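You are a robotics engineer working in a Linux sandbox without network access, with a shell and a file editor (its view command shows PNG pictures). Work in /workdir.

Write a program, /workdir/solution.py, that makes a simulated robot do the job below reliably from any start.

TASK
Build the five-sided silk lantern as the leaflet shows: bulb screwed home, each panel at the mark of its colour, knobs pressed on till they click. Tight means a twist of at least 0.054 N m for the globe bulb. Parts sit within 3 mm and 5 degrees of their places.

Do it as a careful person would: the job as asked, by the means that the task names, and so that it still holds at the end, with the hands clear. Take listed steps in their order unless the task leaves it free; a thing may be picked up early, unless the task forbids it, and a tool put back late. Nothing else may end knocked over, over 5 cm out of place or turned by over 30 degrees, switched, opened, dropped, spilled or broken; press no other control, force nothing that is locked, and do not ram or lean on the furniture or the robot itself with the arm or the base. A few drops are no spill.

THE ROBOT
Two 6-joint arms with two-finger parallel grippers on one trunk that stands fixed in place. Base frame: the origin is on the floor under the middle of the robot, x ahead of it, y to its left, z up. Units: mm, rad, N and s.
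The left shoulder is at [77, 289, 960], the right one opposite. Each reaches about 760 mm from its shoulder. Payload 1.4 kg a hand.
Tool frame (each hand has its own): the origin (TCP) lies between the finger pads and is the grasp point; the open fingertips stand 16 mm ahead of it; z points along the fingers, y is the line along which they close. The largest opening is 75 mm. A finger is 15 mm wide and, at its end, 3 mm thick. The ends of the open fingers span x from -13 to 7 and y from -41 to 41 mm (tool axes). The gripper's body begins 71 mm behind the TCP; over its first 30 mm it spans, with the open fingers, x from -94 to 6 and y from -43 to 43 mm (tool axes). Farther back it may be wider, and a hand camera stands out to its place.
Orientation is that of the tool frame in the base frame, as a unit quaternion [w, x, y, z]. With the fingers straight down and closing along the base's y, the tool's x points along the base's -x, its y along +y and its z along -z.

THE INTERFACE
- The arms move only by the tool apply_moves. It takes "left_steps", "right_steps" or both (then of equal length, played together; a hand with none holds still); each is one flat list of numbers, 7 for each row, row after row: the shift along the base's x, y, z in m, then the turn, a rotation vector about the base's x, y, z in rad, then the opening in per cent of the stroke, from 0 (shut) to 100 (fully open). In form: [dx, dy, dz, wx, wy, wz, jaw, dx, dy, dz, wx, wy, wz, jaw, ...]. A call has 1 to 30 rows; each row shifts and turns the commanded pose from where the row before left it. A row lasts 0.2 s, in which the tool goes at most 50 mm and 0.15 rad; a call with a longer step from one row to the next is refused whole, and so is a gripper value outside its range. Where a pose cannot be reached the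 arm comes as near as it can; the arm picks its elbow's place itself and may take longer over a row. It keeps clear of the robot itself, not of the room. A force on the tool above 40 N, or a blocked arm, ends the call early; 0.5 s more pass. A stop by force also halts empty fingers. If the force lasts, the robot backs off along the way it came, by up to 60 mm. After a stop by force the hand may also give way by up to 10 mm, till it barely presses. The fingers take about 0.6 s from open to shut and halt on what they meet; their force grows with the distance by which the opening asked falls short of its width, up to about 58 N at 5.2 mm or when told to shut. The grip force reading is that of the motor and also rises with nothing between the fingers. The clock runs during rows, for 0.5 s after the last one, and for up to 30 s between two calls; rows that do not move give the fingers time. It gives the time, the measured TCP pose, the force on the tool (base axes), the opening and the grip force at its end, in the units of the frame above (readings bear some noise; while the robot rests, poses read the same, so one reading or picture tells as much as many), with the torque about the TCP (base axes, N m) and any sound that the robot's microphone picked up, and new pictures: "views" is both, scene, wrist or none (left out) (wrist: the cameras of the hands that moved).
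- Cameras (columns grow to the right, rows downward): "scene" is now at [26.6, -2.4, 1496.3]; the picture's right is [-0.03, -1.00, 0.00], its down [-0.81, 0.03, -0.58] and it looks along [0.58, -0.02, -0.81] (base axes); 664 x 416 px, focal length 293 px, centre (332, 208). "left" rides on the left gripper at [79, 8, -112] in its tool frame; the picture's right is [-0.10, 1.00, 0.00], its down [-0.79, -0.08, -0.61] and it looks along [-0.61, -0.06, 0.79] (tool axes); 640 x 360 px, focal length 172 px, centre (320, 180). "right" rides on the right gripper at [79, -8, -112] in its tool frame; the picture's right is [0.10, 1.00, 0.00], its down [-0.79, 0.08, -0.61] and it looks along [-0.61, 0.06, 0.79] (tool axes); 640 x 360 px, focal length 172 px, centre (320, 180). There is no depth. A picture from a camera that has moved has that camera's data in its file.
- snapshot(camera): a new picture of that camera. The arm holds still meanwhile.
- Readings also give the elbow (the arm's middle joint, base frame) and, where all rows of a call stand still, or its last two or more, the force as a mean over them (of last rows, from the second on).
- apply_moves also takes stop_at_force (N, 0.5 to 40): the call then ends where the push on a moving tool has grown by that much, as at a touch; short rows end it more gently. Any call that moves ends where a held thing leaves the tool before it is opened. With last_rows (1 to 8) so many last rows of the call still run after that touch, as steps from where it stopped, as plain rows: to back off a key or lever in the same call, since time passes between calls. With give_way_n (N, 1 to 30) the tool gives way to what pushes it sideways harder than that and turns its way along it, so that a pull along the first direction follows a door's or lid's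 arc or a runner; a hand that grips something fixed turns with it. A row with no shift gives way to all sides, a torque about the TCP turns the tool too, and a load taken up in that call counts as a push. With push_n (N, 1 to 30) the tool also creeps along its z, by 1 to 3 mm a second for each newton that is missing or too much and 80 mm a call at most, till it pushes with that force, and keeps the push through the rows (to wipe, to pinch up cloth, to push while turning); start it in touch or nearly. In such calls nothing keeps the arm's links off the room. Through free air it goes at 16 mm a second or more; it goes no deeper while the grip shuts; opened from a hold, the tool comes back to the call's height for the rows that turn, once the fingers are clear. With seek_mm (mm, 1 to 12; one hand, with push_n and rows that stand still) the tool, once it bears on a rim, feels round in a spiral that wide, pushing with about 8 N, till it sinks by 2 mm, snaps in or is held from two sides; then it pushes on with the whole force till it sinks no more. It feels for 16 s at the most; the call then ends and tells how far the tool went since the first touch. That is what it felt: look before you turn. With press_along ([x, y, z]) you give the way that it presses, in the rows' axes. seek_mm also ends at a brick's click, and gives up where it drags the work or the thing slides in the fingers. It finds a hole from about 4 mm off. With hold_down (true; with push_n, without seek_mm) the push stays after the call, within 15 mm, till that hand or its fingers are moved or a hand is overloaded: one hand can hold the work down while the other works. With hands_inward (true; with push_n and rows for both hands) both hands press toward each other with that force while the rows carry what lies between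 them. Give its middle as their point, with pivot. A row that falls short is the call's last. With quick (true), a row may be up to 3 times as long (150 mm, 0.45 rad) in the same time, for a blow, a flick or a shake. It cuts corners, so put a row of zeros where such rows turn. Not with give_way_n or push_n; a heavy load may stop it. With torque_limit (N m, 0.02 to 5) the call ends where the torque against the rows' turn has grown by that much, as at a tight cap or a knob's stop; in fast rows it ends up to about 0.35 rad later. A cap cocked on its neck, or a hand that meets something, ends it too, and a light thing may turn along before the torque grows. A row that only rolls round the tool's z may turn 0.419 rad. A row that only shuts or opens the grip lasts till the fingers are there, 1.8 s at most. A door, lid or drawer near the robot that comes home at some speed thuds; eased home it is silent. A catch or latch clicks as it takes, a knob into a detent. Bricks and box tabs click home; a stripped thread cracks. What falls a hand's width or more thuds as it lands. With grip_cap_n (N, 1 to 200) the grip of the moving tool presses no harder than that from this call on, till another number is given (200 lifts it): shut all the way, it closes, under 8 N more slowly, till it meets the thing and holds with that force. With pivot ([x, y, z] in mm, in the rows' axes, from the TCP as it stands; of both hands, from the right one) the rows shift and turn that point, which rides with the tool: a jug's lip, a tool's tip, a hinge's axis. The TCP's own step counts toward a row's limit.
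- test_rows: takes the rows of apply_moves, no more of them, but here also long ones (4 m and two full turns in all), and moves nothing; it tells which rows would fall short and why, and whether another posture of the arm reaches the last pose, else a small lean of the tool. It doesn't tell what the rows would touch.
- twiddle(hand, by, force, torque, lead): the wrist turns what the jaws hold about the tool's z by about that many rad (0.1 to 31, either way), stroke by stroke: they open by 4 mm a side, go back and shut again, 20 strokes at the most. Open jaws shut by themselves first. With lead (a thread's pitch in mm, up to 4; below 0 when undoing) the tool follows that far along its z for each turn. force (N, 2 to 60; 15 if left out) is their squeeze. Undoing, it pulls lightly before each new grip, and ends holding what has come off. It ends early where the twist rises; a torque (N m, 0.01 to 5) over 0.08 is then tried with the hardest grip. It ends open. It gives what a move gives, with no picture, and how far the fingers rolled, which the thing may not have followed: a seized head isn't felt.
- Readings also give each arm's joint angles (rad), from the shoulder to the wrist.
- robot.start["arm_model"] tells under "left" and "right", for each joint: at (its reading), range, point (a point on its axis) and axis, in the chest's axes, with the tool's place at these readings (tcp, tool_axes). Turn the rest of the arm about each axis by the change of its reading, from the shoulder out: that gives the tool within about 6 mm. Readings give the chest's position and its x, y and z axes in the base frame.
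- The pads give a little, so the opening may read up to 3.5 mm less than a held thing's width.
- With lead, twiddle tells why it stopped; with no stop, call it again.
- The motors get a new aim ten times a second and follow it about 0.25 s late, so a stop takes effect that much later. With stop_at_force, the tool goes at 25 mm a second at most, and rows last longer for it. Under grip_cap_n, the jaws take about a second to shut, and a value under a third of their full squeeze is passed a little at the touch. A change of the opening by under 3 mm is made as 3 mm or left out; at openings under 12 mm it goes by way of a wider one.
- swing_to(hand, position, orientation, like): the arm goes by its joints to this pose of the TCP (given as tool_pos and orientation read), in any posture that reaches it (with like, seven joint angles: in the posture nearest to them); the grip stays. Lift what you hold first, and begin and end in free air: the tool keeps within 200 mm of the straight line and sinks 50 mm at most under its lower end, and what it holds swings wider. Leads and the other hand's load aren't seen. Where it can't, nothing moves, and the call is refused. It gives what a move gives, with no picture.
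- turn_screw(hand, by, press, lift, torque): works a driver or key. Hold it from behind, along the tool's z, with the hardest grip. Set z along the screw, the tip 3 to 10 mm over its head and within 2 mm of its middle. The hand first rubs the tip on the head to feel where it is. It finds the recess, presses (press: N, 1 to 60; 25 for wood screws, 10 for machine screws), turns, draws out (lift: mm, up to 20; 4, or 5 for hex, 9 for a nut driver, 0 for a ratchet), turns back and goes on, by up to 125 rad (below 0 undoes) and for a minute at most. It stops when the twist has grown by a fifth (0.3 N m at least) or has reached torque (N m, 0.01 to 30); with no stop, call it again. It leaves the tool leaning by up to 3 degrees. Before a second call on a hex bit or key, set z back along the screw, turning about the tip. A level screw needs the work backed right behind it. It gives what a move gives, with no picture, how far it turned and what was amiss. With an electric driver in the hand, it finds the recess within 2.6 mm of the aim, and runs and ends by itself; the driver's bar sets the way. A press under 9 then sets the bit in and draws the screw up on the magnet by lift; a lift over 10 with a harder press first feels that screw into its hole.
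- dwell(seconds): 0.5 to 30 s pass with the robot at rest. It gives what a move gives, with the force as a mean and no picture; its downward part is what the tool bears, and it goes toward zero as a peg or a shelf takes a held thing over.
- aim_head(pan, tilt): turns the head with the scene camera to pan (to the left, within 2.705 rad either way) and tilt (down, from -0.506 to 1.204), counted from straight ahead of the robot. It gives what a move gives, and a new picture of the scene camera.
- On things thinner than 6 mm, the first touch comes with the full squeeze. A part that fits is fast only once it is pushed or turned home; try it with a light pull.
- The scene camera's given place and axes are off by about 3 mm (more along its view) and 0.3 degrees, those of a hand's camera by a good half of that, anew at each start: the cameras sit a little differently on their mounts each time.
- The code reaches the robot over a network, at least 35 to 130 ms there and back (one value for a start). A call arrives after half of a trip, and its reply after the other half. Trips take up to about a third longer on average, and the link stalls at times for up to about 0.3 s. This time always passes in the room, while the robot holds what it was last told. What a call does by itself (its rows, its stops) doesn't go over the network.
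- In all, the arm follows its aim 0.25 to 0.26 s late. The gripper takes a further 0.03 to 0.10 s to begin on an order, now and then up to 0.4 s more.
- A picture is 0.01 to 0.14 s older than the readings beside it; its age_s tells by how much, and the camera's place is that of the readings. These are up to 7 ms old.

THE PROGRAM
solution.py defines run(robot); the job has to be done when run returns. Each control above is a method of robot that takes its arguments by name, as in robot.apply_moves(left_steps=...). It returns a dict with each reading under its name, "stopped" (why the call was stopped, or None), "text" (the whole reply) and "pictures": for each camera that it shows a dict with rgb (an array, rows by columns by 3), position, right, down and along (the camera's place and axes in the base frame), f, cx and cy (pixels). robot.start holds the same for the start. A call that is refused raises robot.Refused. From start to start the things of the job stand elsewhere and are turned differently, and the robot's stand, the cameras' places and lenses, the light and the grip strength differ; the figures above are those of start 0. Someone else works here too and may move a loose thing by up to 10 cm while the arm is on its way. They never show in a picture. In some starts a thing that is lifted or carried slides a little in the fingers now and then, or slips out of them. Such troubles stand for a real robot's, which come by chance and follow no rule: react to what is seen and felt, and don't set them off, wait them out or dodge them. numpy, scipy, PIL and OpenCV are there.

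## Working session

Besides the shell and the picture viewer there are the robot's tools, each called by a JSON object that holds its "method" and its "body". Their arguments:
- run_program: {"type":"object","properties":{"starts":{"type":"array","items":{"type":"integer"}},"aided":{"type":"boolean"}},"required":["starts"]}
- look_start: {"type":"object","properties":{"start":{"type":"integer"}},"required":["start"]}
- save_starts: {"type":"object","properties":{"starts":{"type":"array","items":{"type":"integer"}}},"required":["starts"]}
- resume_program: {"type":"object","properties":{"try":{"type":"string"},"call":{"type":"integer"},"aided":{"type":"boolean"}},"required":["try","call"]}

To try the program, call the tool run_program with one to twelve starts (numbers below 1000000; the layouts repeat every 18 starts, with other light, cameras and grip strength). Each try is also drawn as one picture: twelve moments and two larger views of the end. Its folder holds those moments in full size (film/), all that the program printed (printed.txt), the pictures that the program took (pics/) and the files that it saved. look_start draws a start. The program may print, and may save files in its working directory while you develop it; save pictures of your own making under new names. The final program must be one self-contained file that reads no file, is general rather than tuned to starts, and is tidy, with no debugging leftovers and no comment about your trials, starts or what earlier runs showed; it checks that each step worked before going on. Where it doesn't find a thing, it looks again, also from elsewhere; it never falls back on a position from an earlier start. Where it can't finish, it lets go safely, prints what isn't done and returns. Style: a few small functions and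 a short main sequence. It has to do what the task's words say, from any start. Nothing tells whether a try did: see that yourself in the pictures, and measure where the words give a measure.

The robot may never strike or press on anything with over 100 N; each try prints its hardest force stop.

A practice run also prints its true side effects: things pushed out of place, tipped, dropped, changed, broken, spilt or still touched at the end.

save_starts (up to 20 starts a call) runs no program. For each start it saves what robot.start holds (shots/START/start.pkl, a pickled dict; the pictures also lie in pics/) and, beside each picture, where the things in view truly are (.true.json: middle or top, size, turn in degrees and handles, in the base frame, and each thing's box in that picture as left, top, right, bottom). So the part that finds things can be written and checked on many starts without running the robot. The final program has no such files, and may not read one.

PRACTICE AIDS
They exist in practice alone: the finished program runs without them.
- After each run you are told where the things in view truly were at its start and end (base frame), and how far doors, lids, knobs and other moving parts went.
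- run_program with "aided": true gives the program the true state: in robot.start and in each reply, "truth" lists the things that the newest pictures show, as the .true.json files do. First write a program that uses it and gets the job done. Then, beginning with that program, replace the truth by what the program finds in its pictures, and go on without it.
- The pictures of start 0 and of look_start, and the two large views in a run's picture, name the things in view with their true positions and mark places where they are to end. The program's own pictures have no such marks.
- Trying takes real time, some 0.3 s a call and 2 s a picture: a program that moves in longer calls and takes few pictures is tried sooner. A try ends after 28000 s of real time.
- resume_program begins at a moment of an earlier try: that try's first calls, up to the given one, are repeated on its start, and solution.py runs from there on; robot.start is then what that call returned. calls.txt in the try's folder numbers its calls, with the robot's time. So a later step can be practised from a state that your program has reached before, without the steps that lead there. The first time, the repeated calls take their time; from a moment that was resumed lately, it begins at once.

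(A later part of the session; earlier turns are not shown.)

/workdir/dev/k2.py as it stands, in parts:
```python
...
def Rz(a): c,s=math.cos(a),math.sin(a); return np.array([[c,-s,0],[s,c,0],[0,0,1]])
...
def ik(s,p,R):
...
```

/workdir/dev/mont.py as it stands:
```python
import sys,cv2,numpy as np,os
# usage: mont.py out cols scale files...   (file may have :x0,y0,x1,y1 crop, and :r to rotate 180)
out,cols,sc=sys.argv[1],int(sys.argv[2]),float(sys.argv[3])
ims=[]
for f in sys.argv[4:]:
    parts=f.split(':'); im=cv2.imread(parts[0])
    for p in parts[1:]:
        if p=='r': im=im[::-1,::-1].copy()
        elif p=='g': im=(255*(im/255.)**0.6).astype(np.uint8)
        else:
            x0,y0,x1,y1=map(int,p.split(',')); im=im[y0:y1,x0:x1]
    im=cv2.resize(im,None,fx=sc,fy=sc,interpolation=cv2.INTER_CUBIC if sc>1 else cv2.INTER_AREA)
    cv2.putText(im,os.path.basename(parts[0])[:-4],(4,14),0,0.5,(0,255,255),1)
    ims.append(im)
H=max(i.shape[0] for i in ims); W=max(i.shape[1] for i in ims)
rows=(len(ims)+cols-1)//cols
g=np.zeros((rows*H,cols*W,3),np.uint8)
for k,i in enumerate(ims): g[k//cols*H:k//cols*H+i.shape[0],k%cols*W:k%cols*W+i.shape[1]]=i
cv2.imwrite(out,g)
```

```bash
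cd /workdir; cut -c1-150 runs/004_start1/printed.txt | sed -n '1,70p' | sed -e 's/ T \[.*//' ; ls runs/004_start1/pics | grep png | tail -12 | tr '\n' ' '; P=runs/004_start1/pics; python3 dev/mont.py tmp/b.png 4 1.5 $(ls $P/*right.png | tail -9 | head -8| sed 's/$/:170,40,490,300/')
```

```text
0 l swing t 1.6 cmd [250. 420. 970.] err [ 0.7  0.2 -0.6] rot [0.1 0.8 2.2] F [1.1, 0.8, 1.1]
1 r swing t 2.7 cmd [ 300. -300.  960.] err [-0.7  2.5  1.5] rot [-0.1  0.8 -3.4] F [1.3, 0.0, 0.3]
2 r view t 5.1 cmd [ 387. -111.  950.] err [-3.2  0.3  2.8] rot [ 0.4 -0.2  0.5] F [-1.8, -0.8, -0.9]
3 r view t 7.0 cmd [ 387. -111.  860.] err [0.1 1.2 6.9] rot [ 0.5 -0.5  0.3] F [0.0, -0.1, 1.5]
4 r view t 10.0 cmd [ 387. -111.  860.] err [-1.8 -0.6 -7.3] rot [-0.6  1.2 -1. ] F [1.9, 1.3, -0.3]
5 r view t 12.5 cmd [ 387. -111.  860.] err [-0.4 -0.7 -6.7] rot [-0.5  1.1 -0.8] F [2.0, 0.2, -0.2]
6 r view t 18.1 cmd [ 387. -111.  860.] err [-2.8  1.4 -6.2] rot [-0.5  1.6  1. ] F [1.7, 0.4, -0.1]
7 r view t 20.8 cmd [ 387. -111.  860.] err [-2.3  0.9 -5.2] rot [-0.2  1.2  0.9] F [1.5, 0.8, -0.6]
8 r view t 25.0 cmd [ 387. -111.  860.] err [ 0.7 -3.1 -4.9] rot [-1.   1.2 -1.1] F [1.2, 1.1, 0.6]
9 r view t 26.9 cmd [ 387. -111.  850.] err [-0.2 -2.6 -5.5] rot [-0.6  1.5 -0.5] F [0.7, 0.7, -0.9]
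10 r view t 29.9 cmd [ 387. -111.  860.] err [-1.2 -1.6  1.5] rot [-0.3 -0.9 -0.3] F [-1.9, 0.4, -0.9]
11 r view t 34.5 cmd [ 387. -111.  860.] err [-1.7 -1.4  1.3] rot [0.4 0.1 0.3] F [-0.9, -1.4, 0.6]
12 r view t 37.8 cmd [ 387. -111.  860.] err [ 0.6 -0.5  3.5] rot [ 0.  -1.1 -0.1] F [-2.1, -1.1, -0.6]
13 r view t 39.6 cmd [ 387. -111.  890.] err [ 0.5 -0.7 -3.3] rot [-0.6  0.4 -0.2] F [1.5, 0.7, 0.7]
14 r step t 40.9 cmd [ 388.5 -111.   890. ] err [-1.  -0.8 -3.3] rot [-0.6  0.4 -0.2] F [1.5, -0.2, 0.8]
15 r step t 42.1 cmd [ 390. -111.  890.] err [-1.9 -1.1 -3.5] rot [-0.6  0.4 -0.1] F [-0.2, 0.3, 0.3]
16 r step t 43.3 cmd [ 391.5 -111.   890. ] err [-3.2 -1.3 -3.4] rot [-0.6  0.4 -0.1] F [-0.7, 0.3, 0.0]
17 r step t 44.6 cmd [ 393. -111.  890.] err [-4.3 -1.4 -3. ] rot [-0.6  0.3  0. ] F [-0.8, -0.9, -1.3]
18 r step t 45.8 cmd [ 394.5 -111.   890. ] err [-3.   0.2 -1. ] rot [-0.3 -0.1  0.1] F [-1.4, 0.2, 0.2]
19 r step t 47.1 cmd [ 396. -111.  890.] err [-1.7  0.7  1.7] rot [-0.1 -0.5  0. ] F [-2.3, -1.0, -0.6]
20 r step t 48.3 cmd [ 394.5 -111.   890. ] err [-0.3  0.7  1.8] rot [-0.1 -0.5  0. ] F [-1.3, -0.9, 0.2]
21 r step t 49.5 cmd [ 393. -111.  890.] err [1.2 0.8 1.7] rot [-0.1 -0.6  0. ] F [0.9, 0.2, 0.1]
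22 r step t 50.8 cmd [ 391.5 -111.   890. ] err [2.5 0.9 1.7] rot [-0.1 -0.6  0. ] F [0.1, 0.6, 0.5]
23 r step t 52.1 cmd [ 390. -111.  890.] err [ 1.1 -0.6 -0.5] rot [-0.3 -0.1  0.1] F [1.4, 0.4, -0.1]
24 r step t 53.3 cmd [ 388.5 -111.   890. ] err [ 1.6 -0.9 -1.1] rot [-0.3  0.2  0.1] F [1.0, 0.7, 1.3]
25 r step t 54.5 cmd [ 387. -111.  890.] err [ 1.9 -1.  -2.2] rot [-0.5  0.5  0.1] F [2.1, 1.0, 0.3]
26 r step t 55.8 cmd [ 385.5 -111.   890. ] err [ 1.2 -1.7 -4.3] rot [-0.7  0.7  0.2] F [2.1, 0.5, 0.4]
27 r step t 57.1 cmd [ 384. -111.  890.] err [ 0.5 -3.  -6.5] rot [-0.9  1.1  0.3] F [2.1, 0.9, -0.2]
28 r step t 58.3 cmd [ 382.5 -111.   890. ] err [ 1.3 -3.1 -7.5] rot [-0.9  1.1  0.3] F [2.5, 1.3, -0.1]
29 r step t 59.6 cmd [ 381. -111.  890.] err [ 1.2 -2.9 -7.2] rot [-0.9  1.   0.3] F [2.1, 1.3, -0.1]
30 r step t 60.8 cmd [ 382.5 -111.   890. ] err [-0.1 -2.8 -7.2] rot [-0.7  1.   0.3] F [2.1, 0.2, -0.6]
31 r step t 62.1 cmd [ 384. -111.  890.] err [-1.5 -2.9 -7.2] rot [-0.9  1.1  0.3] F [0.8, -0.2, -0.6]
32 r step t 63.3 cmd [ 385.5 -111.   890. ] err [-2.7 -3.4 -7. ] rot [-0.9  1.   0.3] F [-0.7, -0.4, 0.4]
33 r step t 64.5 cmd [ 387. -111.  890.] err [-4.1 -3.2 -6.9] rot [-0.9  1.   0.3] F [-0.7, -0.5, 0.1]
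34 r step t 65.8 cmd [ 387.  -109.5  890. ] err [-4.3 -4.4 -6.8] rot [-0.9  1.   0.3] F [-1.3, 0.0, 0.1]
35 r step t 67.1 cmd [ 387. -108.  890.] err [-1.8 -4.2 -4.8] rot [-0.5  0.5  0.4] F [0.0, 0.0, -0.7]
36 r step t 68.3 cmd [ 387.  -106.5  890. ] err [-1.4 -4.9 -3.9] rot [-0.5  0.4  0.3] F [-1.1, -1.0, -0.6]
37 r step t 69.6 cmd [ 387. -105.  890.] err [ 0.3 -4.8 -1.8] rot [-0.2 -0.1  0.3] F [-1.1, -0.2, -0.3]
38 r step t 71.0 cmd [ 387.  -103.5  890. ] err [ 0.3 -4.3 -0.8] rot [-0.1 -0.1  0.4] F [-1.4, -0.9, -0.7]
39 r step t 72.2 cmd [ 387. -102.  890.] err [ 0.9 -4.3  0. ] rot [-0.  -0.4  0.4] F [-1.4, -0.8, -0.9]
40 r step t 73.5 cmd [ 387.  -103.5  890. ] err [ 0.9 -2.9  0.1] rot [-0.  -0.4  0.4] F [-1.1, -1.1, -0.6]
41 r step t 74.7 cmd [ 387. -105.  890.] err [ 1.1 -1.6  0.1] rot [-0.  -0.4  0.3] F [-0.7, -0.9, -0.4]
42 r step t 76.0 cmd [ 387.  -106.5  890. ] err [ 1.6 -0.7  0.2] rot [-0.  -0.4  0.2] F [-0.1, 0.0, -0.1]
43 r step t 77.2 cmd [ 387. -108.  890.] err [1.9 0.3 0.2] rot [-0.  -0.4  0.2] F [0.8, 0.4, 0.2]
44 r step t 78.4 cmd [ 387.  -109.5  890. ] err [1.9 1.3 0. ] rot [-0.  -0.4  0.1] F [-0.3, 0.6, 0.6]
45 r step t 79.7 cmd [ 387. -111.  890.] err [1.9 2.6 0. ] rot [-0.  -0.4  0.1] F [1.1, 1.5, 0.5]
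46 r step t 81.0 cmd [ 387.  -112.5  890. ] err [ 1.4  2.5 -1. ] rot [-0.1 -0.1 -0.1] F [0.5, 0.7, 0.4]
47 r step t 82.2 cmd [ 387. -114.  890.] err [ 1.5  2.5 -1.6] rot [-0.2 -0.1 -0.1] F [0.5, 0.8, 0.5]
48 r step t 83.5 cmd [ 387.  -115.5  890. ] err [ 0.7  2.  -2.7] rot [-0.4  0.2 -0.1] F [1.5, 1.1, 0.7]
49 r step t 84.7 cmd [ 387. -117.  890.] err [-0.8  1.4 -4.4] rot [-0.6  0.5 -0.1] F [1.9, 1.0, 0.1]
50 r step t 86.0 cmd [ 387.  -115.5  890. ] err [-0.9 -0.1 -4.4] rot [-0.6  0.5 -0.1] F [1.7, 0.7, -1.3]
51 r step t 87.2 cmd [ 387. -114.  890.] err [-1.  -1.  -4.1] rot [-0.7  0.7 -0.1] F [0.2, -0.3, -0.9]
52 r step t 88.5 cmd [ 387.  -112.5  890. ] err [-1.2 -2.3 -4. ] rot [-0.5  0.6  0. ] F [0.3, 0.2, -1.1]
53 r step t 89.7 cmd [ 387. -111.  890.] err [-1.6 -3.4 -4.4] rot [-0.6  0.5  0.1] F [0.7, 0.3, 0.0]
54 r step t 90.9 cmd [ 387.  -111.   891.5] err [-1.8 -3.2 -5.8] rot [-0.6  0.5  0.1] F [-0.6, -0.7, 0.2]
55 r step t 92.2 cmd [ 387. -111.  893.] err [-1.8 -3.2 -7.1] rot [-0.6  0.5  0.1] F [0.0, 0.7, -1.1]
56 r step t 93.5 cmd [ 387.  -111.   894.5] err [-1.9 -3.1 -8.5] rot [-0.6  0.5  0.1] F [-0.5, -0.3, -0.9]
57 r step t 94.7 cmd [ 387. -111.  896.] err [-1.9 -3.3 -8.2] rot [-0.7  0.8  0.1] F [-1.5, -0.3, -0.4]
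58 r step t 95.9 cmd [ 387.  -111.   897.5] err [-2.2 -3.2 -7.9] rot [-0.7  0.8  0.1] F [-0.8, -1.0, -0.8]
59 r step t 97.2 cmd [ 387. -111.  899.] err [-2.4 -3.6 -8.9] rot [-0.7  0.9  0.1] F [-0.3, 0.4, -1.2]
60 r step t 98.4 cmd [ 387.  -111.   897.5] err [-2.2 -3.  -7.4] rot [-0.7  0.9  0.1] F [-0.8, -0.3, -1.8]
61 r step t 99.7 cmd [ 387. -111.  896.] err [-2.1 -2.9 -5.8] rot [-0.7  0.8  0.1] F [0.0, -0.6, -0.3]
62 r step t 100.9 cmd [ 387.  -111.   894.5] err [-2.  -2.7 -4.3] rot [-0.7  0.8  0.1] F [0.5, 0.2, 0.2]
63 r step t 102.2 cmd [ 387. -111.  893.] err [-1.9 -2.6 -2.8] rot [-0.7  0.8  0.1] F [-0.1, 0.2, -0.1]
64 r step t 103.4 cmd [ 387.  -111.   891.5] err [-1.2 -2.2 -1.5] rot [-0.6  0.5  0.1] F [-0.6, 1.1, 0.4]
65 r step t 104.7 cmd [ 387. -111.  890.] err [ 0.  -1.7 -0.4] rot [-0.5  0.4  0.1] F [0.1, 1.3, 0.3]
66 r step t 105.9 cmd [ 387.  -111.   888.5] err [ 0.6 -1.2  0.8] rot [-0.3  0.1  0.1] F [1.3, -0.2, 1.0]
67 r step t 107.2 cmd [ 387. -111.  887.] err [ 1.1 -0.9  1.7] rot [-0.2 -0.1  0.1] F [1.3, 1.0, 0.1]
68 r step t 108.4 cmd [ 387.  -111.   885.5] err [ 2.1 -0.5  2.7] rot [-0.1 -0.3  0.1] F [0.8, -0.1, 0.4]
69 r step t 109.7 cmd [ 387. -111.  884.] err [ 1.4 -0.4  1.9] rot [-0.1 -0.3  0.1] F [0.9, 0.8, 0.1]
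091_right.png 092_right.png 097_right.png 098_right.png 099_right.png 101_right.png 102_right.png 103_right.png 104_right.png 106_right.png 107_right.png 108_right.png 
```

View /workdir/tmp/b.png

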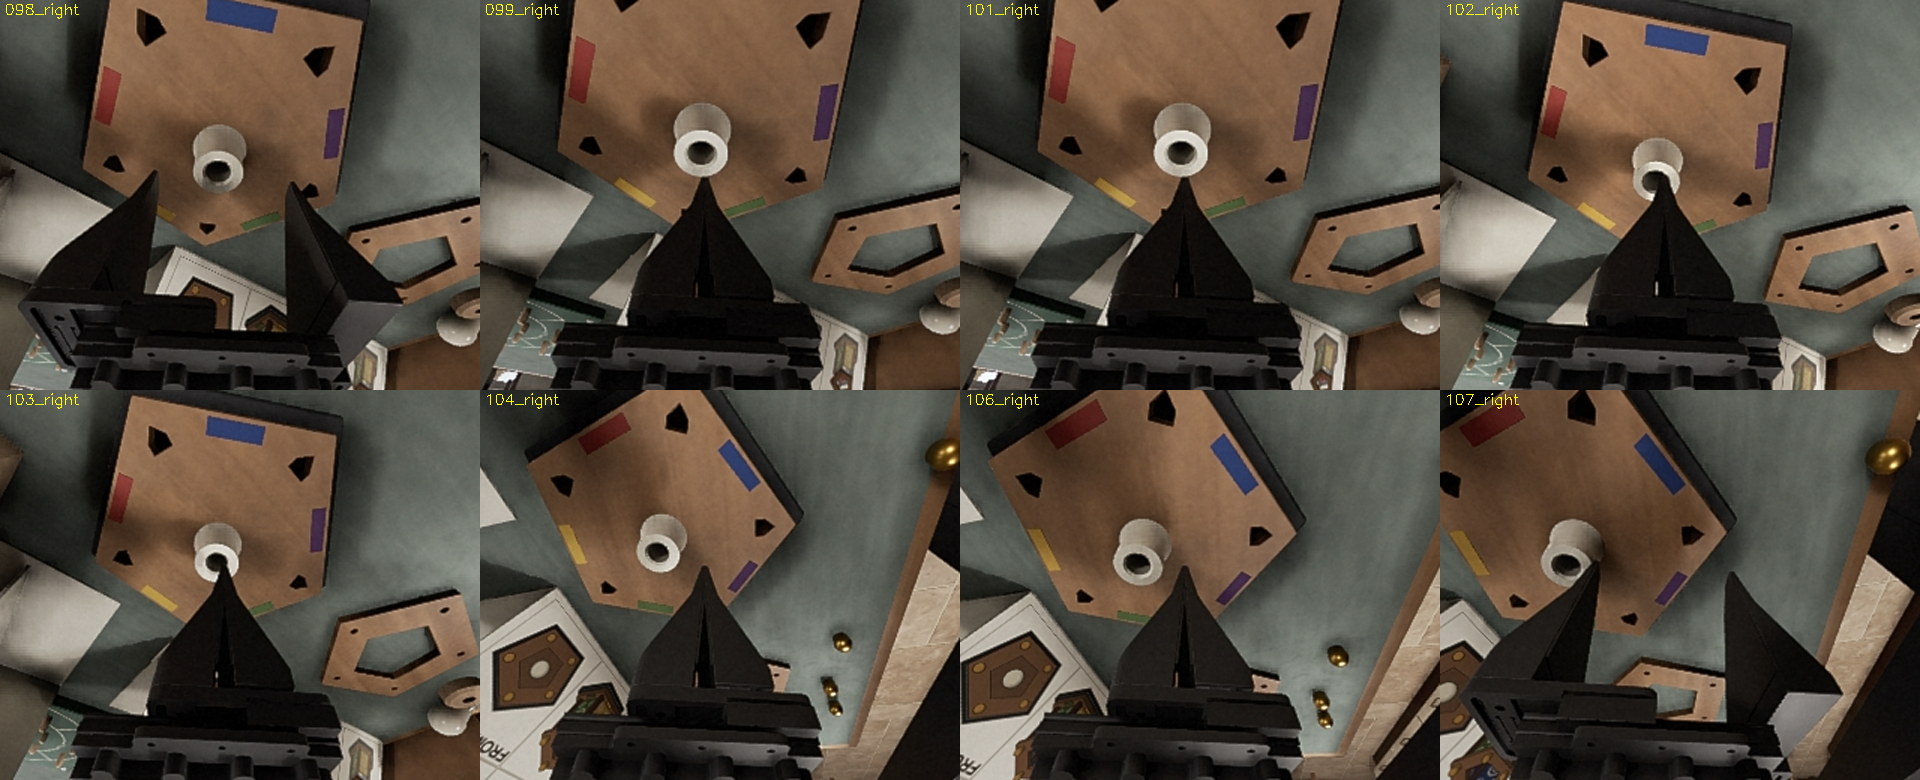

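```bash
cd /workdir; python3 -c "import matplotlib; print(matplotlib.__version__)"; cat > dev/a1.py <<'EOF'
import sys; sys.path.insert(0,'dev')
from k2 import *
import pickle
np.set_printoptions(precision=1,suppress=True,linewidth=170)
L=pickle.load(open('runs/004_start1/log.pkl','rb'))[1:]
prev=None
for i,r in enumerate(L):
    if r['side']!='right': continue
    q=np.array(r['right_joint angles'])[[0,1,3,4,5,6]]; qc=ik(-1,r['cp'],r['cR'])
    if prev is not None and (i<14 or i>76 or i%2==0 and i<50): print(i,r['tag'],'dq',' '.join('%6.0f'%x for x in 1000*(q-prev)),' lag',' '.join('%6.1f'%x for x in 1000*(qc-q)))
    prev=q
EOF
python3 dev/a1.py
```

```text
2 view dq    473    531   -671    119     -6    229  lag   -3.0   20.3  -19.5    7.8    3.8    5.4
3 view dq     -2     51    262   -315      0      2  lag   -1.0   14.2    6.5  -10.2    3.8    3.4
4 view dq     93    -35    121    -52      0   -932  lag    1.1  -27.1    9.9   -6.2    3.8  -16.7
5 view dq     21   -105    160    -58      0   -681  lag    1.6  -26.1   11.6   -5.9    3.8  -12.3
6 view dq   -204    108   -167     69      0   2557  lag   -6.0  -30.3   17.1  -17.3    3.8   11.6
7 view dq    -23   -126    190    -74      0    762  lag   -3.4  -21.7    9.0   -7.7    3.8   14.6
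8 view dq    108   -232    361   -647     16  -1691  lag    4.1  -22.6   16.3  -19.7  -11.9  -11.5
9 view dq     -2   -115    403   -636    -12     -5  lag    6.2  -16.9   11.4  -21.6    0.3   -6.6
10 view dq   -101    211   -586    978   -463  -1100  lag   -2.3   20.1  -22.4   16.3  -12.5   -7.5
11 view dq    211      6     -7     10    929   2186  lag    5.5   14.4  -15.8    7.0    9.3    8.6
12 view dq   -103    569   -878    787   -457  -1086  lag   -1.0   21.7  -18.8   14.5   -9.3   -6.6
13 view dq     -1   -280    325   -277     -4     -4  lag    0.0  -14.9    8.4   -5.9   -5.2   -2.6
14 step dq      0      0      0      0      0      0  lag   -1.8   -9.5   -0.3   -2.6   -5.2   -4.4
16 step dq      0      0      0      2      0     -2  lag   -3.3   -0.7  -15.9    2.2   -5.2   -2.9
18 step dq      0      0    -10      0      0      0  lag   -6.7   10.3  -19.9    9.2   -5.2   -5.3
20 step dq      0      0      2      2      0      0  lag   -2.7    8.3   -7.9    4.2   -5.2   -3.3
22 step dq      0      0      1      0      0      0  lag    0.7   -0.7    9.1   -0.8   -5.2    0.1
24 step dq      0     -2      5      0     -2      0  lag    2.2   -9.5   10.7   -5.6   -3.2    3.6
26 step dq      2      0     11     -3      0      0  lag    1.8  -20.2   12.0   -9.2   -3.2    7.2
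28 step dq      0      0      5     -4      0      0  lag    5.4  -29.8   12.1   -6.7   -3.2    8.8
30 step dq      0      0      0     -2      0      0  lag    4.4  -20.8    1.1   -1.7   -3.2    8.8
32 step dq     -1      2     -2      2      0      0  lag    1.8  -12.2  -14.0    2.8   -3.2    5.2
34 step dq      1      0     -2      0      0      0  lag    2.1   -3.8  -25.6    8.0   -3.2    6.5
36 step dq      2      0     -4      1      0      1  lag    6.2    2.5  -21.8   10.9   -3.2   11.6
38 step dq      3      0     -5      4      0      4  lag    7.3    8.9  -17.3    8.9   -3.2   13.7
40 step dq      0     -1      0      0      0      0  lag    5.3    8.9  -13.3    8.9   -3.2   10.7
42 step dq     -2      0      0      0      0     -2  lag    1.2    2.5   -2.8    4.9   -3.2    6.6
44 step dq     -2      0      0     -2      0      0  lag   -1.9   -3.8    7.4    3.0   -3.2    0.5
46 step dq     -4      0      5      0      0      0  lag   -4.1  -10.0   12.4   -0.8   -3.2   -5.7
48 step dq     -2      0      5      0      0     -4  lag   -5.3  -16.1   13.2   -4.6   -3.2   -6.9
77  dq      0     24     75   -114      0      0  lag    2.0   11.1   14.2  -10.7   -3.2    3.4
78  dq      0     60     79   -141      0      1  lag    2.0   16.9   10.3  -10.6   -3.2    2.4
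79  dq      2      0     -2    -42     -1      0  lag    0.0   16.9   12.3   31.4   -2.2    2.4
80  dq     -2      0     -2      3      0     -1  lag    2.0    0.1    0.0   59.4   -2.2    3.4
81  dq      2     -2    -12     98      0      0  lag    0.0  -21.1  -12.4    9.1   -2.2    3.4
82  dq      0    -16    -24     49      0      0  lag    0.0  -25.8  -16.6    9.0   -2.2    3.4
83  dq    108   -124    174    -63      0   -571  lag    3.9  -24.8   10.8   -6.3   -2.2  -11.8
84  dq      2     25     65   -131      0     -4  lag    1.9   19.7   10.0   -9.1   -2.2   -7.8
85  dq     24     -2      8     58    -49      7  lag  -22.1   21.7    2.0  -67.1   46.8  -14.8
86  dq    -21   -105   -195    270     33    -10  lag   -1.1  -11.6  -11.3    9.5   13.8   -4.8Traceback (most recent call last):
  File "<string>", line 1, in <module>
    import matplotlib; print(matplotlib.__version__)
    ^^^^^^^^^^^^^^^^^
ModuleNotFoundError: No module named 'matplotlib'
```

```bash
cd /workdir; cat > dev/a2.py <<'EOF'
import cv2,numpy as np,json
np.set_printoptions(precision=1,suppress=True,linewidth=170)
im=cv2.imread('runs/003_start1/pics/018_right.png')
pts=np.array([(402,88),(92,240),(208,510),(435,551),(588,378)])/3+[170,0]
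K=np.array([[171.9,0,320],[0,171.9,180],[0,0,1]])
a=np.radians(72*np.arange(5))
P=np.c_[100*np.cos(a),100*np.sin(a),0*a]
ok,rv,tv=cv2.solvePnP(P,pts,K,None,flags=cv2.SOLVEPNP_IPPE)
R=cv2.Rodrigues(rv)[0]; print((-R.T@tv).T, cv2.projectPoints(P,rv,tv,K,None)[0].reshape(-1,2)-pts)
g=(np.arange(1000)-499.5)/4.2
X,Y=np.meshgrid(g,-g); Q=np.stack([X,Y,0*X],-1)@R.T+tv.ravel()
u=Q[...,0]/Q[...,2]*171.9+319.5; v=Q[...,1]/Q[...,2]*171.9+179.5
o=cv2.remap(im,u.astype('f4'),v.astype('f4'),cv2.INTER_CUBIC)
o=(255*(o/255.)**0.6).astype(np.uint8)
for x in range(-110,111,10):
    c=int(499.5+x*4.2); cv2.line(o,(c,495),(c,505),(0,255,255),1); cv2.line(o,(495,c),(505,c),(0,255,255),1)
cv2.imwrite('tmp/a.png',o)
EOF
python3 dev/a2.py
```

```text
[[100.6  -6.  208.2]] [[ 0.4 -0.2]
 [-0.1  0.3]
 [-0.2 -0.3]
 [ 0.3  0.2]
 [-0.4 -0.1]]
```

View /workdir/tmp/a.png

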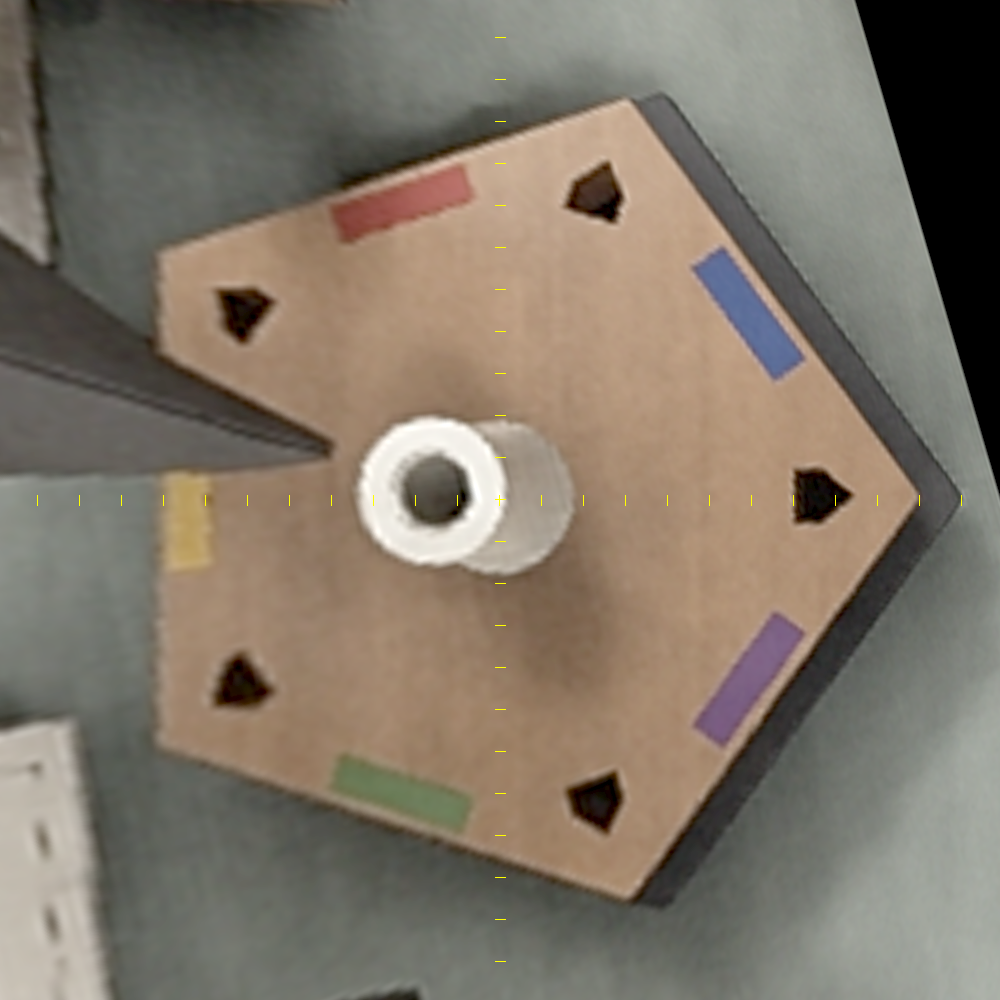

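```bash
cd /workdir; cat > dev/vis0.py <<'EOF'
import cv2,numpy as np,pickle,math
from scipy.spatial.transform import Rotation as Rot
from k2 import *
def rotv(v): return Rot.from_rotvec(v).as_matrix()
def rv(R): return Rot.from_matrix(R).as_rotvec()
def qmat(q): return Rot.from_quat([q[1],q[2],q[3],q[0]]).as_matrix()
def camof(p):
    R=np.array([p['right'],p['down'],p['along']]).T; U,_,Vt=np.linalg.svd(R)
    return U@Vt,np.array(p['position'],float)
def proj(pic,R,t,P):
    Q=(P-t)@R
    return Q[...,:2]/Q[...,2:]*pic['f']+[pic['cx']-.5,pic['cy']-.5]
def seg(a,b,step=2.0,trim=1.5):
    a=np.array(a,float); b=np.array(b,float); L=np.linalg.norm(b-a); n=max(2,int(L/step))
    return a,b,n
def search(img,uv,nrm,reach):
    s=np.arange(-reach-1,reach+1.01,0.5)
    tan=np.c_[-nrm[:,1],nrm[:,0]]
    prof=0
    for o in (-0.7,0,0.7):
        q=(uv+o*tan)[:,None]+s[None,:,None]*nrm[:,None]
        prof=prof+cv2.remap(img,q[...,0].astype('f4'),q[...,1].astype('f4'),cv2.INTER_CUBIC,borderMode=cv2.BORDER_REPLICATE)/3
    g=np.linalg.norm(prof[:,2:]-prof[:,:-2],axis=2); s=s[1:-1]
    k=np.argmax((g*np.exp(-.5*(s/reach)**2))[:,1:-1],1)+1; i=np.arange(len(uv))
    a,b,c=g[i,k-1],g[i,k],g[i,k+1]
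    ok=(b>=a)&(b>=c)&(b>6)
    return s[k]+0.25*(a-c)/np.minimum(a-2*b+c,-1e-6),ok,b
def finger_mask(pic):
    im=cv2.GaussianBlur(pic['rgb'],(0,0),1).astype(int)
    m=np.zeros(im.shape[:2],np.uint8)
    cv2.fillPoly(m,[np.array([(273,148),(281,150),(281,230),(352,230),(352,156),(366,154),(445,236),(445,360),(175,360),(175,236)])],1)
    return m
def draw(pic,uvs,name,sc=3,box=None,cols=None):
    im=cv2.resize((255*(pic['rgb'][:,:,::-1]/255.)**0.7).astype(np.uint8),None,fx=sc,fy=sc,interpolation=cv2.INTER_CUBIC)
    for k,uv in enumerate(uvs):
        for u in uv:
            if np.all(np.abs(u)<5000): cv2.circle(im,tuple(((u+.5)*sc*8-4).astype(int)),6,[(0,255,0),(0,0,255),(255,255,0),(255,0,255)][k%4],-1,cv2.LINE_AA,3)
    if box: im=im[box[1]*sc:box[3]*sc,box[0]*sc:box[2]*sc]
    if name: cv2.imwrite(name,im)
    return im
EOF
cat > dev/a3.py <<'EOF'
import sys; sys.path.insert(0,'dev')
from vis0 import *
from scipy.optimize import least_squares
np.set_printoptions(precision=2,suppress=True,linewidth=170)
L=pickle.load(open('runs/004_start1/log.pkl','rb'))[1:]
names='Rw zw m0 m1 ml h0 hw0 h1 hw1 h2 zf ro ri rb'.split()
par0=np.array([95,35,65.5,75,16,66.5,5.8,72,6.5,80,20,14.5,7.5,16.5])
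def model(par):
    Rw,zw,m0,m1,ml,h0,hw0,h1,hw1,h2,zf,ro,ri,rb=par
    P=[];T=[];G=[]
    def add(a,b,n,g,Rm,tr=0.15):
        a=Rm@np.array(a,float); b=Rm@np.array(b,float); s=np.linspace(tr,1-tr,n)[:,None]
        P.append(a+s*(b-a)); T.append(np.tile((b-a)/np.linalg.norm(b-a),(n,1))); G.extend([g]*n)
    c,s=np.cos(np.pi/5),np.sin(np.pi/5)
    for k in range(5):
        A=Rz(k*2*np.pi/5); B=Rz((k+.5)*2*np.pi/5)
        add([Rw*c,-Rw*s,zw],[Rw*c,Rw*s,zw],40,0,B,0.03)
        add([m0,-ml,zw],[m0,ml,zw],12,1,B,.08); add([m1,-ml,zw],[m1,ml,zw],12,7,B,.08)
        for e in(-1,1):
            add([m0,e*ml,zw],[m1,e*ml,zw],3,1,B,.3)
            add([h0,e*hw0,zw],[h1,e*hw1,zw],3,2,A,.3); add([h1,e*hw1,zw],[h2,0,zw],3,2,A,.25)
        add([h0,-hw0,zw],[h0,hw0,zw],4,2,A,.25)
        Rf=106.15
        add([Rf*c,-Rf*s,zf],[Rf*c,Rf*s,zf],30,3,B,0.05)
        add([Rf*c,-Rf*s,0],[Rf*c,Rf*s,0],30,4,B,0.05)
    a=np.linspace(0,2*np.pi,30,endpoint=False)
    for r,z,g in((ro,60,5),(ri,60,6),(rb,zw,8)):
        P.append(np.c_[r*np.cos(a),r*np.sin(a),0*a+z]); T.append(np.c_[-np.sin(a),np.cos(a),0*a]); G.extend([g]*30)
    return np.vstack(P),np.vstack(T),np.array(G)
# base frame: corner k=0 opposite the yellow mark
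yaw=np.radians(84+90); Rb=Rz(yaw); tb=np.array([378,-112,740.])-Rb@[10.1,0,0]
def visible(P,T,G,t,par):
    N=np.c_[T[:,1],-T[:,0],0*T[:,0]]; face=((t-P)*N).sum(1)/np.linalg.norm(t-P,axis=1)
    v=np.ones(len(P),bool)
    v[G==4]=face[G==4]>0.25
    hx=P+(t-P)*((par[1]-P[:,2])/(t[2]-P[:,2]))[:,None]
    ap=np.max([hx[:,:2]@[np.cos(b),np.sin(b)] for b in (np.arange(5)+.5)*2*np.pi/5],0)
    v[G==3]=(ap[G==3]>par[0]*.809+3)&(face[G==3]<-0.0)
    v[G==8]=face[G==8]>0.3
    v[G==7]=False
    for z in np.linspace(par[1]+2,60,6):
        hx=P+(t-P)*((z-P[:,2])/(t[2]-P[:,2]))[:,None]
        v&=~((np.hypot(hx[:,0],hx[:,1])<19)&(G<5))
    return v
def measure(pic,R,t,par,reach):
    P,T,G=model(par); uv=proj(pic,R,t,P); d=proj(pic,R,t,P+.1*T)-uv; d/=np.linalg.norm(d,axis=1)[:,None]; n=np.c_[d[:,1],-d[:,0]]
    v=visible(P,T,G,t,par)&(uv>3).all(1)&(uv<[636,356]).all(1)
    iu=np.clip(uv.round().astype(int),0,[639,359]); v&=finger_mask(pic)[iu[:,1],iu[:,0]]==0
    off,ok,b=search(pic['rgb'].astype('f4'),uv,n,reach)
    i=np.flatnonzero(v&ok)
    return i,uv[i]+off[i,None]*n[i],n[i]
def fitpose(pic,R,t,par,reaches=(6,4,2,1.5,1.5)):
    P,T,G=model(par)
    for reach in reaches:
        i,m,n=measure(pic,R,t,par,reach)
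        if reach>2: k=G[i]<3; i,m,n=i[k],m[k],n[k]
        f=lambda x:((proj(pic,rotv(x[:3]/200)@R,t+x[3:],P[i])-m)*n).sum(1)
        s=least_squares(f,np.zeros(6),loss='cauchy',f_scale=reach/4); R,t=rotv(s.x[:3]/200)@R,t+s.x[3:]
    return R,t,np.median(np.abs(s.fun)),len(i)
def coarse(pic,R,t,par):
    im=cv2.GaussianBlur(pic['rgb'].astype('f4'),(0,0),1.2); w=np.log((im[...,0]+10)/(im[...,2]+10))
    gx,gy=cv2.Sobel(w,-1,1,0),cv2.Sobel(w,-1,0,1)
    P,T,G=model(par); P,T=P[G==0],T[G==0]; best=(-1e9,)
    for roll in np.radians([-6,-3,0,3,6]):
      for dz in(-12,0,12):
        R1=R@Rz(roll); t1=t+[0,0,dz]; uv=proj(pic,R1,t1,P); d=proj(pic,R1,t1,P+.1*T)-uv; d/=np.linalg.norm(d,axis=1)[:,None]; n=np.c_[d[:,1],-d[:,0]]
        sh=np.mgrid[-25:26,-25:26].reshape(2,-1).T
        iu=np.clip(uv.round().astype(int)[None]+sh[:,None],0,[639,359])
        sc=np.clip(gx[iu[...,1],iu[...,0]]*n[:,0]+gy[iu[...,1],iu[...,0]]*n[:,1],-.5,.5).mean(1)
        k=sc.argmax()
        if sc[k]>best[0]: best=(sc[k],R1@rotv(np.array([sh[k,1],-sh[k,0],0])/pic['f']),t1)
    return best[1:]
if __name__=='__main__':
    views=[];par=par0.copy()
    for j in list(range(2,14))+[77,78,85,86]:
        pic=L[j]['pictures']['right']; R,t=camof(pic); R,t=Rb.T@R,Rb.T@(t-tb)
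        R1,t1=coarse(pic,R,t,par); R1,t1,e,n=fitpose(pic,R1,t1,par); views.append([pic,R1,t1,R,t]); print(j,e,n,np.degrees(rv(R1@R.T)),t1-t)
    for it,reach in enumerate((3,2,1.5,1.5)):
        M=[measure(v[0],v[1],v[2],par,reach) for v in views]
        def f(x):
            P,T,G=model(par+x[:len(par)]); o=[]
            for k,(v,(i,m,n)) in enumerate(zip(views,M)):
                y=x[len(par)+6*k:][:6]; o.append(((proj(v[0],rotv(y[:3]/200)@v[1],v[2]+y[3:],P[i])-m)*n).sum(1))
            return np.concatenate(o+[x[:len(par)]*.02])
        s=least_squares(f,np.zeros(len(par)+6*len(views)),loss='soft_l1',f_scale=0.2,max_nfev=12)
        par=par+s.x[:len(par)]
        for k,v in enumerate(views):
            y=s.x[len(par)+6*k:][:6]; v[1]=rotv(y[:3]/200)@v[1]; v[2]=v[2]+y[3:]
        print(dict(zip(names,par.round(2).tolist())),np.median(np.abs(s.fun)))
    G=model(par)[2]; gi=np.concatenate([G[m[0]] for m in M]); r=s.fun[:len(gi)]
    for g in range(9): print(g,(gi==g).sum(),np.median(r[gi==g]) if (gi==g).any() else 0,np.median(np.abs(r[gi==g])) if (gi==g).any() else 0)
    for v in views: print(np.degrees(Rb@rv(v[1]@v[3].T)),Rb@(v[2]-v[4]))
    pickle.dump(par,open('tmp/par.pkl','wb'))
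    cv2.imwrite('tmp/a.png',np.hstack([draw(views[k][0],[proj(*views[k][:3],model(par)[0][M[k][0]])],None,4,(200,0,420,210)) for k in (12,8)]))
EOF
time python3 dev/a3.py
```

```text
2 0.44830896117920993 313 [-6.26 -5.33  3.07] [-45.97  22.71 -11.55]
3 0.3264814702038845 245 [ 5.8  -1.39  3.98] [-14.36 -32.5    0.82]
4 0.16322549753213372 441 [-1.67  2.24  3.18] [ 0.25 -3.25  0.39]
5 0.13659250216799176 395 [-2.22  2.18  3.15] [ 2.38 -6.21  3.8 ]
6 0.15946307131745244 405 [-1.39  2.17  3.6 ] [10.1   3.71  0.36]
7 0.13699001927269894 364 [-1.64  2.24  3.62] [14.06  0.22  4.8 ]
8 0.15637927363659374 382 [0.17 3.53 2.71] [2.54 3.15 1.35]
9 0.2085294453872698 314 [1.03 4.05 1.88] [2.34 3.55 4.5 ]
10 0.3711249353057579 234 [-3.35  2.89  2.61] [-8.16 -4.11 -4.42]
11 0.1302586154011584 405 [-0.19  1.3   2.75] [9.22 2.22 1.99]
12 0.14208297529798297 412 [-2.2   2.26  3.33] [ 3.76  2.47 -4.45]
13 0.11817418324606502 457 [-1.44  2.45  3.32] [ 3.45  2.72 -2.63]
77 0.49788165690443753 261 [ 3.51 -2.31  3.61] [-18.22 -21.71   1.4 ]
78 0.1429017155433446 387 [-1.33  2.66  3.38] [ 3.39  3.19 -1.94]
85 0.22706833688958533 221 [-1.57  6.47  3.21] [15.59 -7.4  -8.96]
86 0.1040816161823548 471 [-2.    2.39  3.42] [ 1.66 -2.26 -1.83]
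{'Rw': 95.05, 'zw': 34.59, 'm0': 65.66, 'm1': 9.42, 'ml': 16.05, 'h0': 66.83, 'hw0': 6.34, 'h1': 73.13, 'hw1': 6.4, 'h2': 80.54, 'zf': 15.85, 'ro': 14.23, 'ri': 7.22, 'rb': 16.94} 0.15706943684958716
{'Rw': 95.06, 'zw': 34.39, 'm0': 65.67, 'm1': 8.08, 'ml': 16.0, 'h0': 66.83, 'hw0': 6.34, 'h1': 73.19, 'hw1': 6.26, 'h2': 80.59, 'zf': 15.79, 'ro': 14.21, 'ri': 7.19, 'rb': 16.9} 0.13275083286126513
{'Rw': 95.08, 'zw': 34.35, 'm0': 65.67, 'm1': 9.43, 'ml': 15.99, 'h0': 66.83, 'hw0': 6.35, 'h1': 73.2, 'hw1': 6.23, 'h2': 80.63, 'zf': 16.08, 'ro': 14.22, 'ri': 7.14, 'rb': 16.92} 0.11777446891534814
{'Rw': 95.06, 'zw': 34.32, 'm0': 65.65, 'm1': 10.31, 'ml': 15.93, 'h0': 66.82, 'hw0': 6.34, 'h1': 73.22, 'hw1': 6.24, 'h2': 80.56, 'zf': 15.86, 'ro': 14.22, 'ri': 7.13, 'rb': 16.92} 0.11794442789655171
0 2447 -0.0029596927742809934 0.09908370611406257
1 815 0.01581700425248907 0.14181646653850483
2 899 0.009318929626060832 0.09521128508488579
3 555 0.003056565290194411 0.14086314675728756
4 0 0 0
5 379 0.04407588144092576 0.23679997244436005
6 356 -0.034051163078715266 0.3898470083157324
7 0 0 0
8 51 -0.014227379839782532 0.08669947354263027
[3.92 5.91 2.73] [ 49.34 -13.06  -7.4 ]
[-5.29  1.72  4.63] [16.66 29.13 -0.52]
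[ 1.76 -2.55  3.15] [-0.38  2.11 -0.73]
[ 1.97 -2.39  3.15] [-1.69  6.42  3.38]
[ 1.24 -2.59  3.6 ] [-11.39  -2.92  -0.63]
[ 1.27 -2.42  3.63] [-14.17   1.71   4.14]
[-0.45 -3.58  2.7 ] [-3.14 -3.13  0.48]
[-1.43 -3.94  1.94] [-2.79 -3.53  3.86]
[ 2.91 -2.99  3.25] [10.52  3.31 -4.48]
[ 0.07 -1.37  2.81] [-9.66 -1.35  1.35]
[ 2.18 -2.77  3.31] [-4.99 -3.   -5.55]
[ 1.18 -2.79  3.31] [-4.53 -2.35 -3.49]
[-1.08  3.24  3.12] [23.14 11.17  1.02]
[ 1.25 -2.84  3.37] [-3.85 -3.42 -2.73]
[ 1.07 -6.62  3.21] [-14.74   8.44  -9.76]
[ 1.76 -2.72  3.42] [-1.96  2.3  -2.5 ]
real	0m13.222s
user	0m18.873s
sys	0m0.368s
```

View /workdir/tmp/a.png

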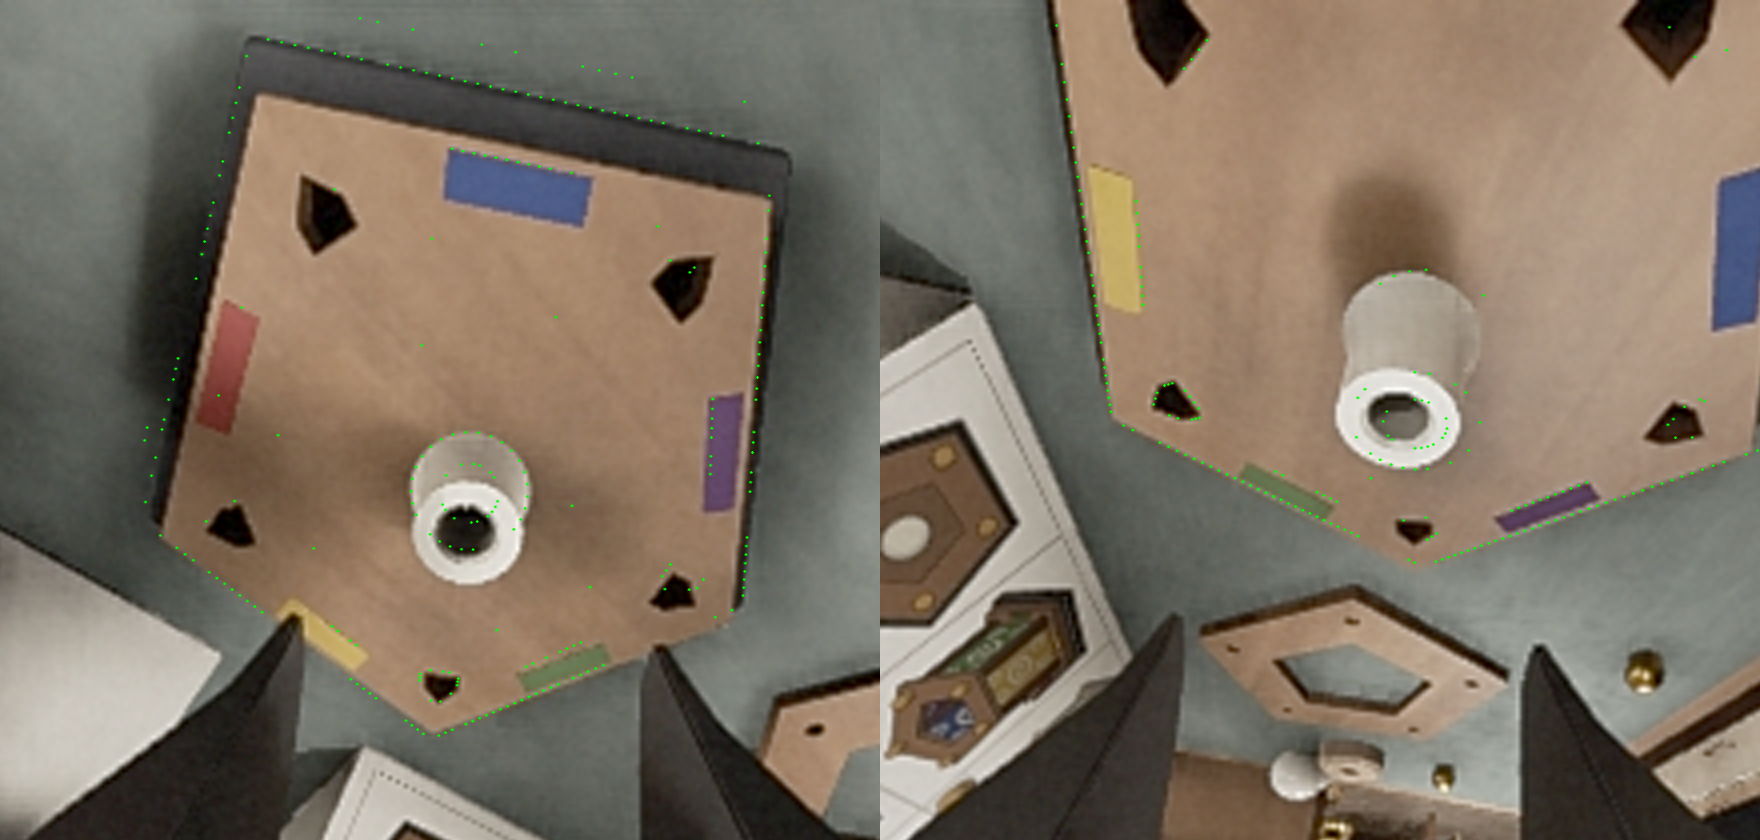

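```bash
cd /workdir
cat > dev/a4.py <<'EOF'
import sys; sys.path.insert(0,'dev')
from vis0 import *
import json
np.set_printoptions(precision=2,suppress=True,linewidth=200)
def feat(c): c=np.log(np.array(c,float)+8); return np.array([c.mean(),c[0]-c[1],c[2]-c[1]])
for s in range(18):
    d=pickle.load(open(f'shots/{s}/start.pkl','rb')); T=json.load(open(f'shots/{s}/pics/000_scene.true.json'))['things']
    b=[t for t in T if 'base' in t['name']][0]; Rb=Rz(np.radians(b['yaw']+90)); tb=np.array(b['centre'])-Rb@[10.1,0,30]
    out=[]
    for c in ('scene','left','right'):
        p=d['pictures'][c]; R,t=camof(p); im=p['rgb'].astype(float)
        f=np.log(im+8); rg=f[...,0]-f[...,1]; bg=f[...,2]-f[...,1]
        v,u=np.mgrid[:im.shape[0],:im.shape[1]]; ray=np.stack([(u-p['cx'])/p['f'],(v-p['cy'])/p['f'],0*u+1],-1)@R.T
        X=t+ray*((740-t[2])/ray[...,2:]); near=(np.linalg.norm(X[...,:2]-tb[:2],axis=2)<330)&(ray[...,2]<0)
        m=near&(rg<-0.01)&(f.mean(2)>4.1)
        out.append(feat(np.median(im[m],0)) if m.sum()>50 else np.zeros(3))
        if c=='scene':
            a=np.arange(40)*np.pi/20; uv=proj(p,R,t,tb+np.c_[50*np.cos(a),50*np.sin(a),0*a+35]).round().astype(int)
            out.append(feat(np.median(im[uv[:,1],uv[:,0]],0))-out[-1])
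    print(s,*out)
EOF
python3 dev/a4.py
```

```text
0 [ 4.68 -0.05 -0.1 ] [ 0.06  0.32 -0.22] [ 4.83 -0.04 -0.1 ] [ 4.77 -0.03 -0.1 ]
1 [ 4.56 -0.05 -0.08] [-0.19  0.35 -0.24] [ 4.58 -0.04 -0.08] [ 4.66 -0.05 -0.08]
2 [ 4.7  -0.06 -0.07] [-0.12  0.33 -0.21] [ 4.97 -0.04 -0.08] [ 4.74 -0.08 -0.05]
3 [ 4.65 -0.03 -0.13] [-0.13  0.34 -0.21] [ 4.75 -0.03 -0.12] [ 4.74 -0.03 -0.11]
4 [ 4.67 -0.04 -0.12] [ 0.13  0.32 -0.22] [ 4.87 -0.01 -0.13] [ 4.87 -0.02 -0.11]
5 [ 4.52 -0.08 -0.05] [-0.17  0.33 -0.26] [ 4.71 -0.08 -0.11] [ 4.5  -0.07 -0.05]
6 [ 4.5  -0.05 -0.11] [-0.09  0.35 -0.23] [ 4.68 -0.04 -0.12] [ 4.63 -0.03 -0.13]
7 [ 4.68 -0.04 -0.09] [-0.26  0.31 -0.21] [ 4.75 -0.03 -0.1 ] [ 4.79 -0.04 -0.09]
8 [ 4.6  -0.04 -0.1 ] [-0.07  0.35 -0.21] [ 4.45 -0.06 -0.09] [ 4.68 -0.03 -0.09]
9 [ 4.77 -0.02 -0.12] [-0.29  0.35 -0.23] [ 4.4  -0.01 -0.16] [0. 0. 0.]
10 [ 4.77 -0.03 -0.09] [-0.04  0.35 -0.24] [ 4.87 -0.04 -0.1 ] [ 4.68 -0.06 -0.08]
11 [ 4.45 -0.01 -0.17] [ 0.3   0.36 -0.2 ] [ 4.43 -0.02 -0.18] [ 4.42 -0.01 -0.17]
12 [ 4.64 -0.05 -0.11] [ 0.04  0.35 -0.22] [ 4.56 -0.01 -0.12] [ 4.49 -0.02 -0.11]
13 [ 4.62 -0.1  -0.06] [-0.16  0.35 -0.2 ] [ 4.61 -0.04 -0.09] [ 4.48 -0.03 -0.09]
14 [ 4.73 -0.02 -0.11] [-0.38  0.33 -0.24] [ 4.7  -0.03 -0.11] [ 4.71 -0.03 -0.1 ]
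15 [ 4.59 -0.04 -0.11] [ 0.06  0.33 -0.23] [ 4.72 -0.03 -0.13] [ 4.7  -0.04 -0.11]
16 [ 4.67 -0.06 -0.07] [-0.05  0.35 -0.24] [ 4.83 -0.05 -0.09] [ 4.86 -0.03 -0.12]
17 [ 4.65 -0.03 -0.14] [ 0.03  0.34 -0.22] [ 4.89 -0.01 -0.13] [ 4.84 -0.02 -0.1 ]
```

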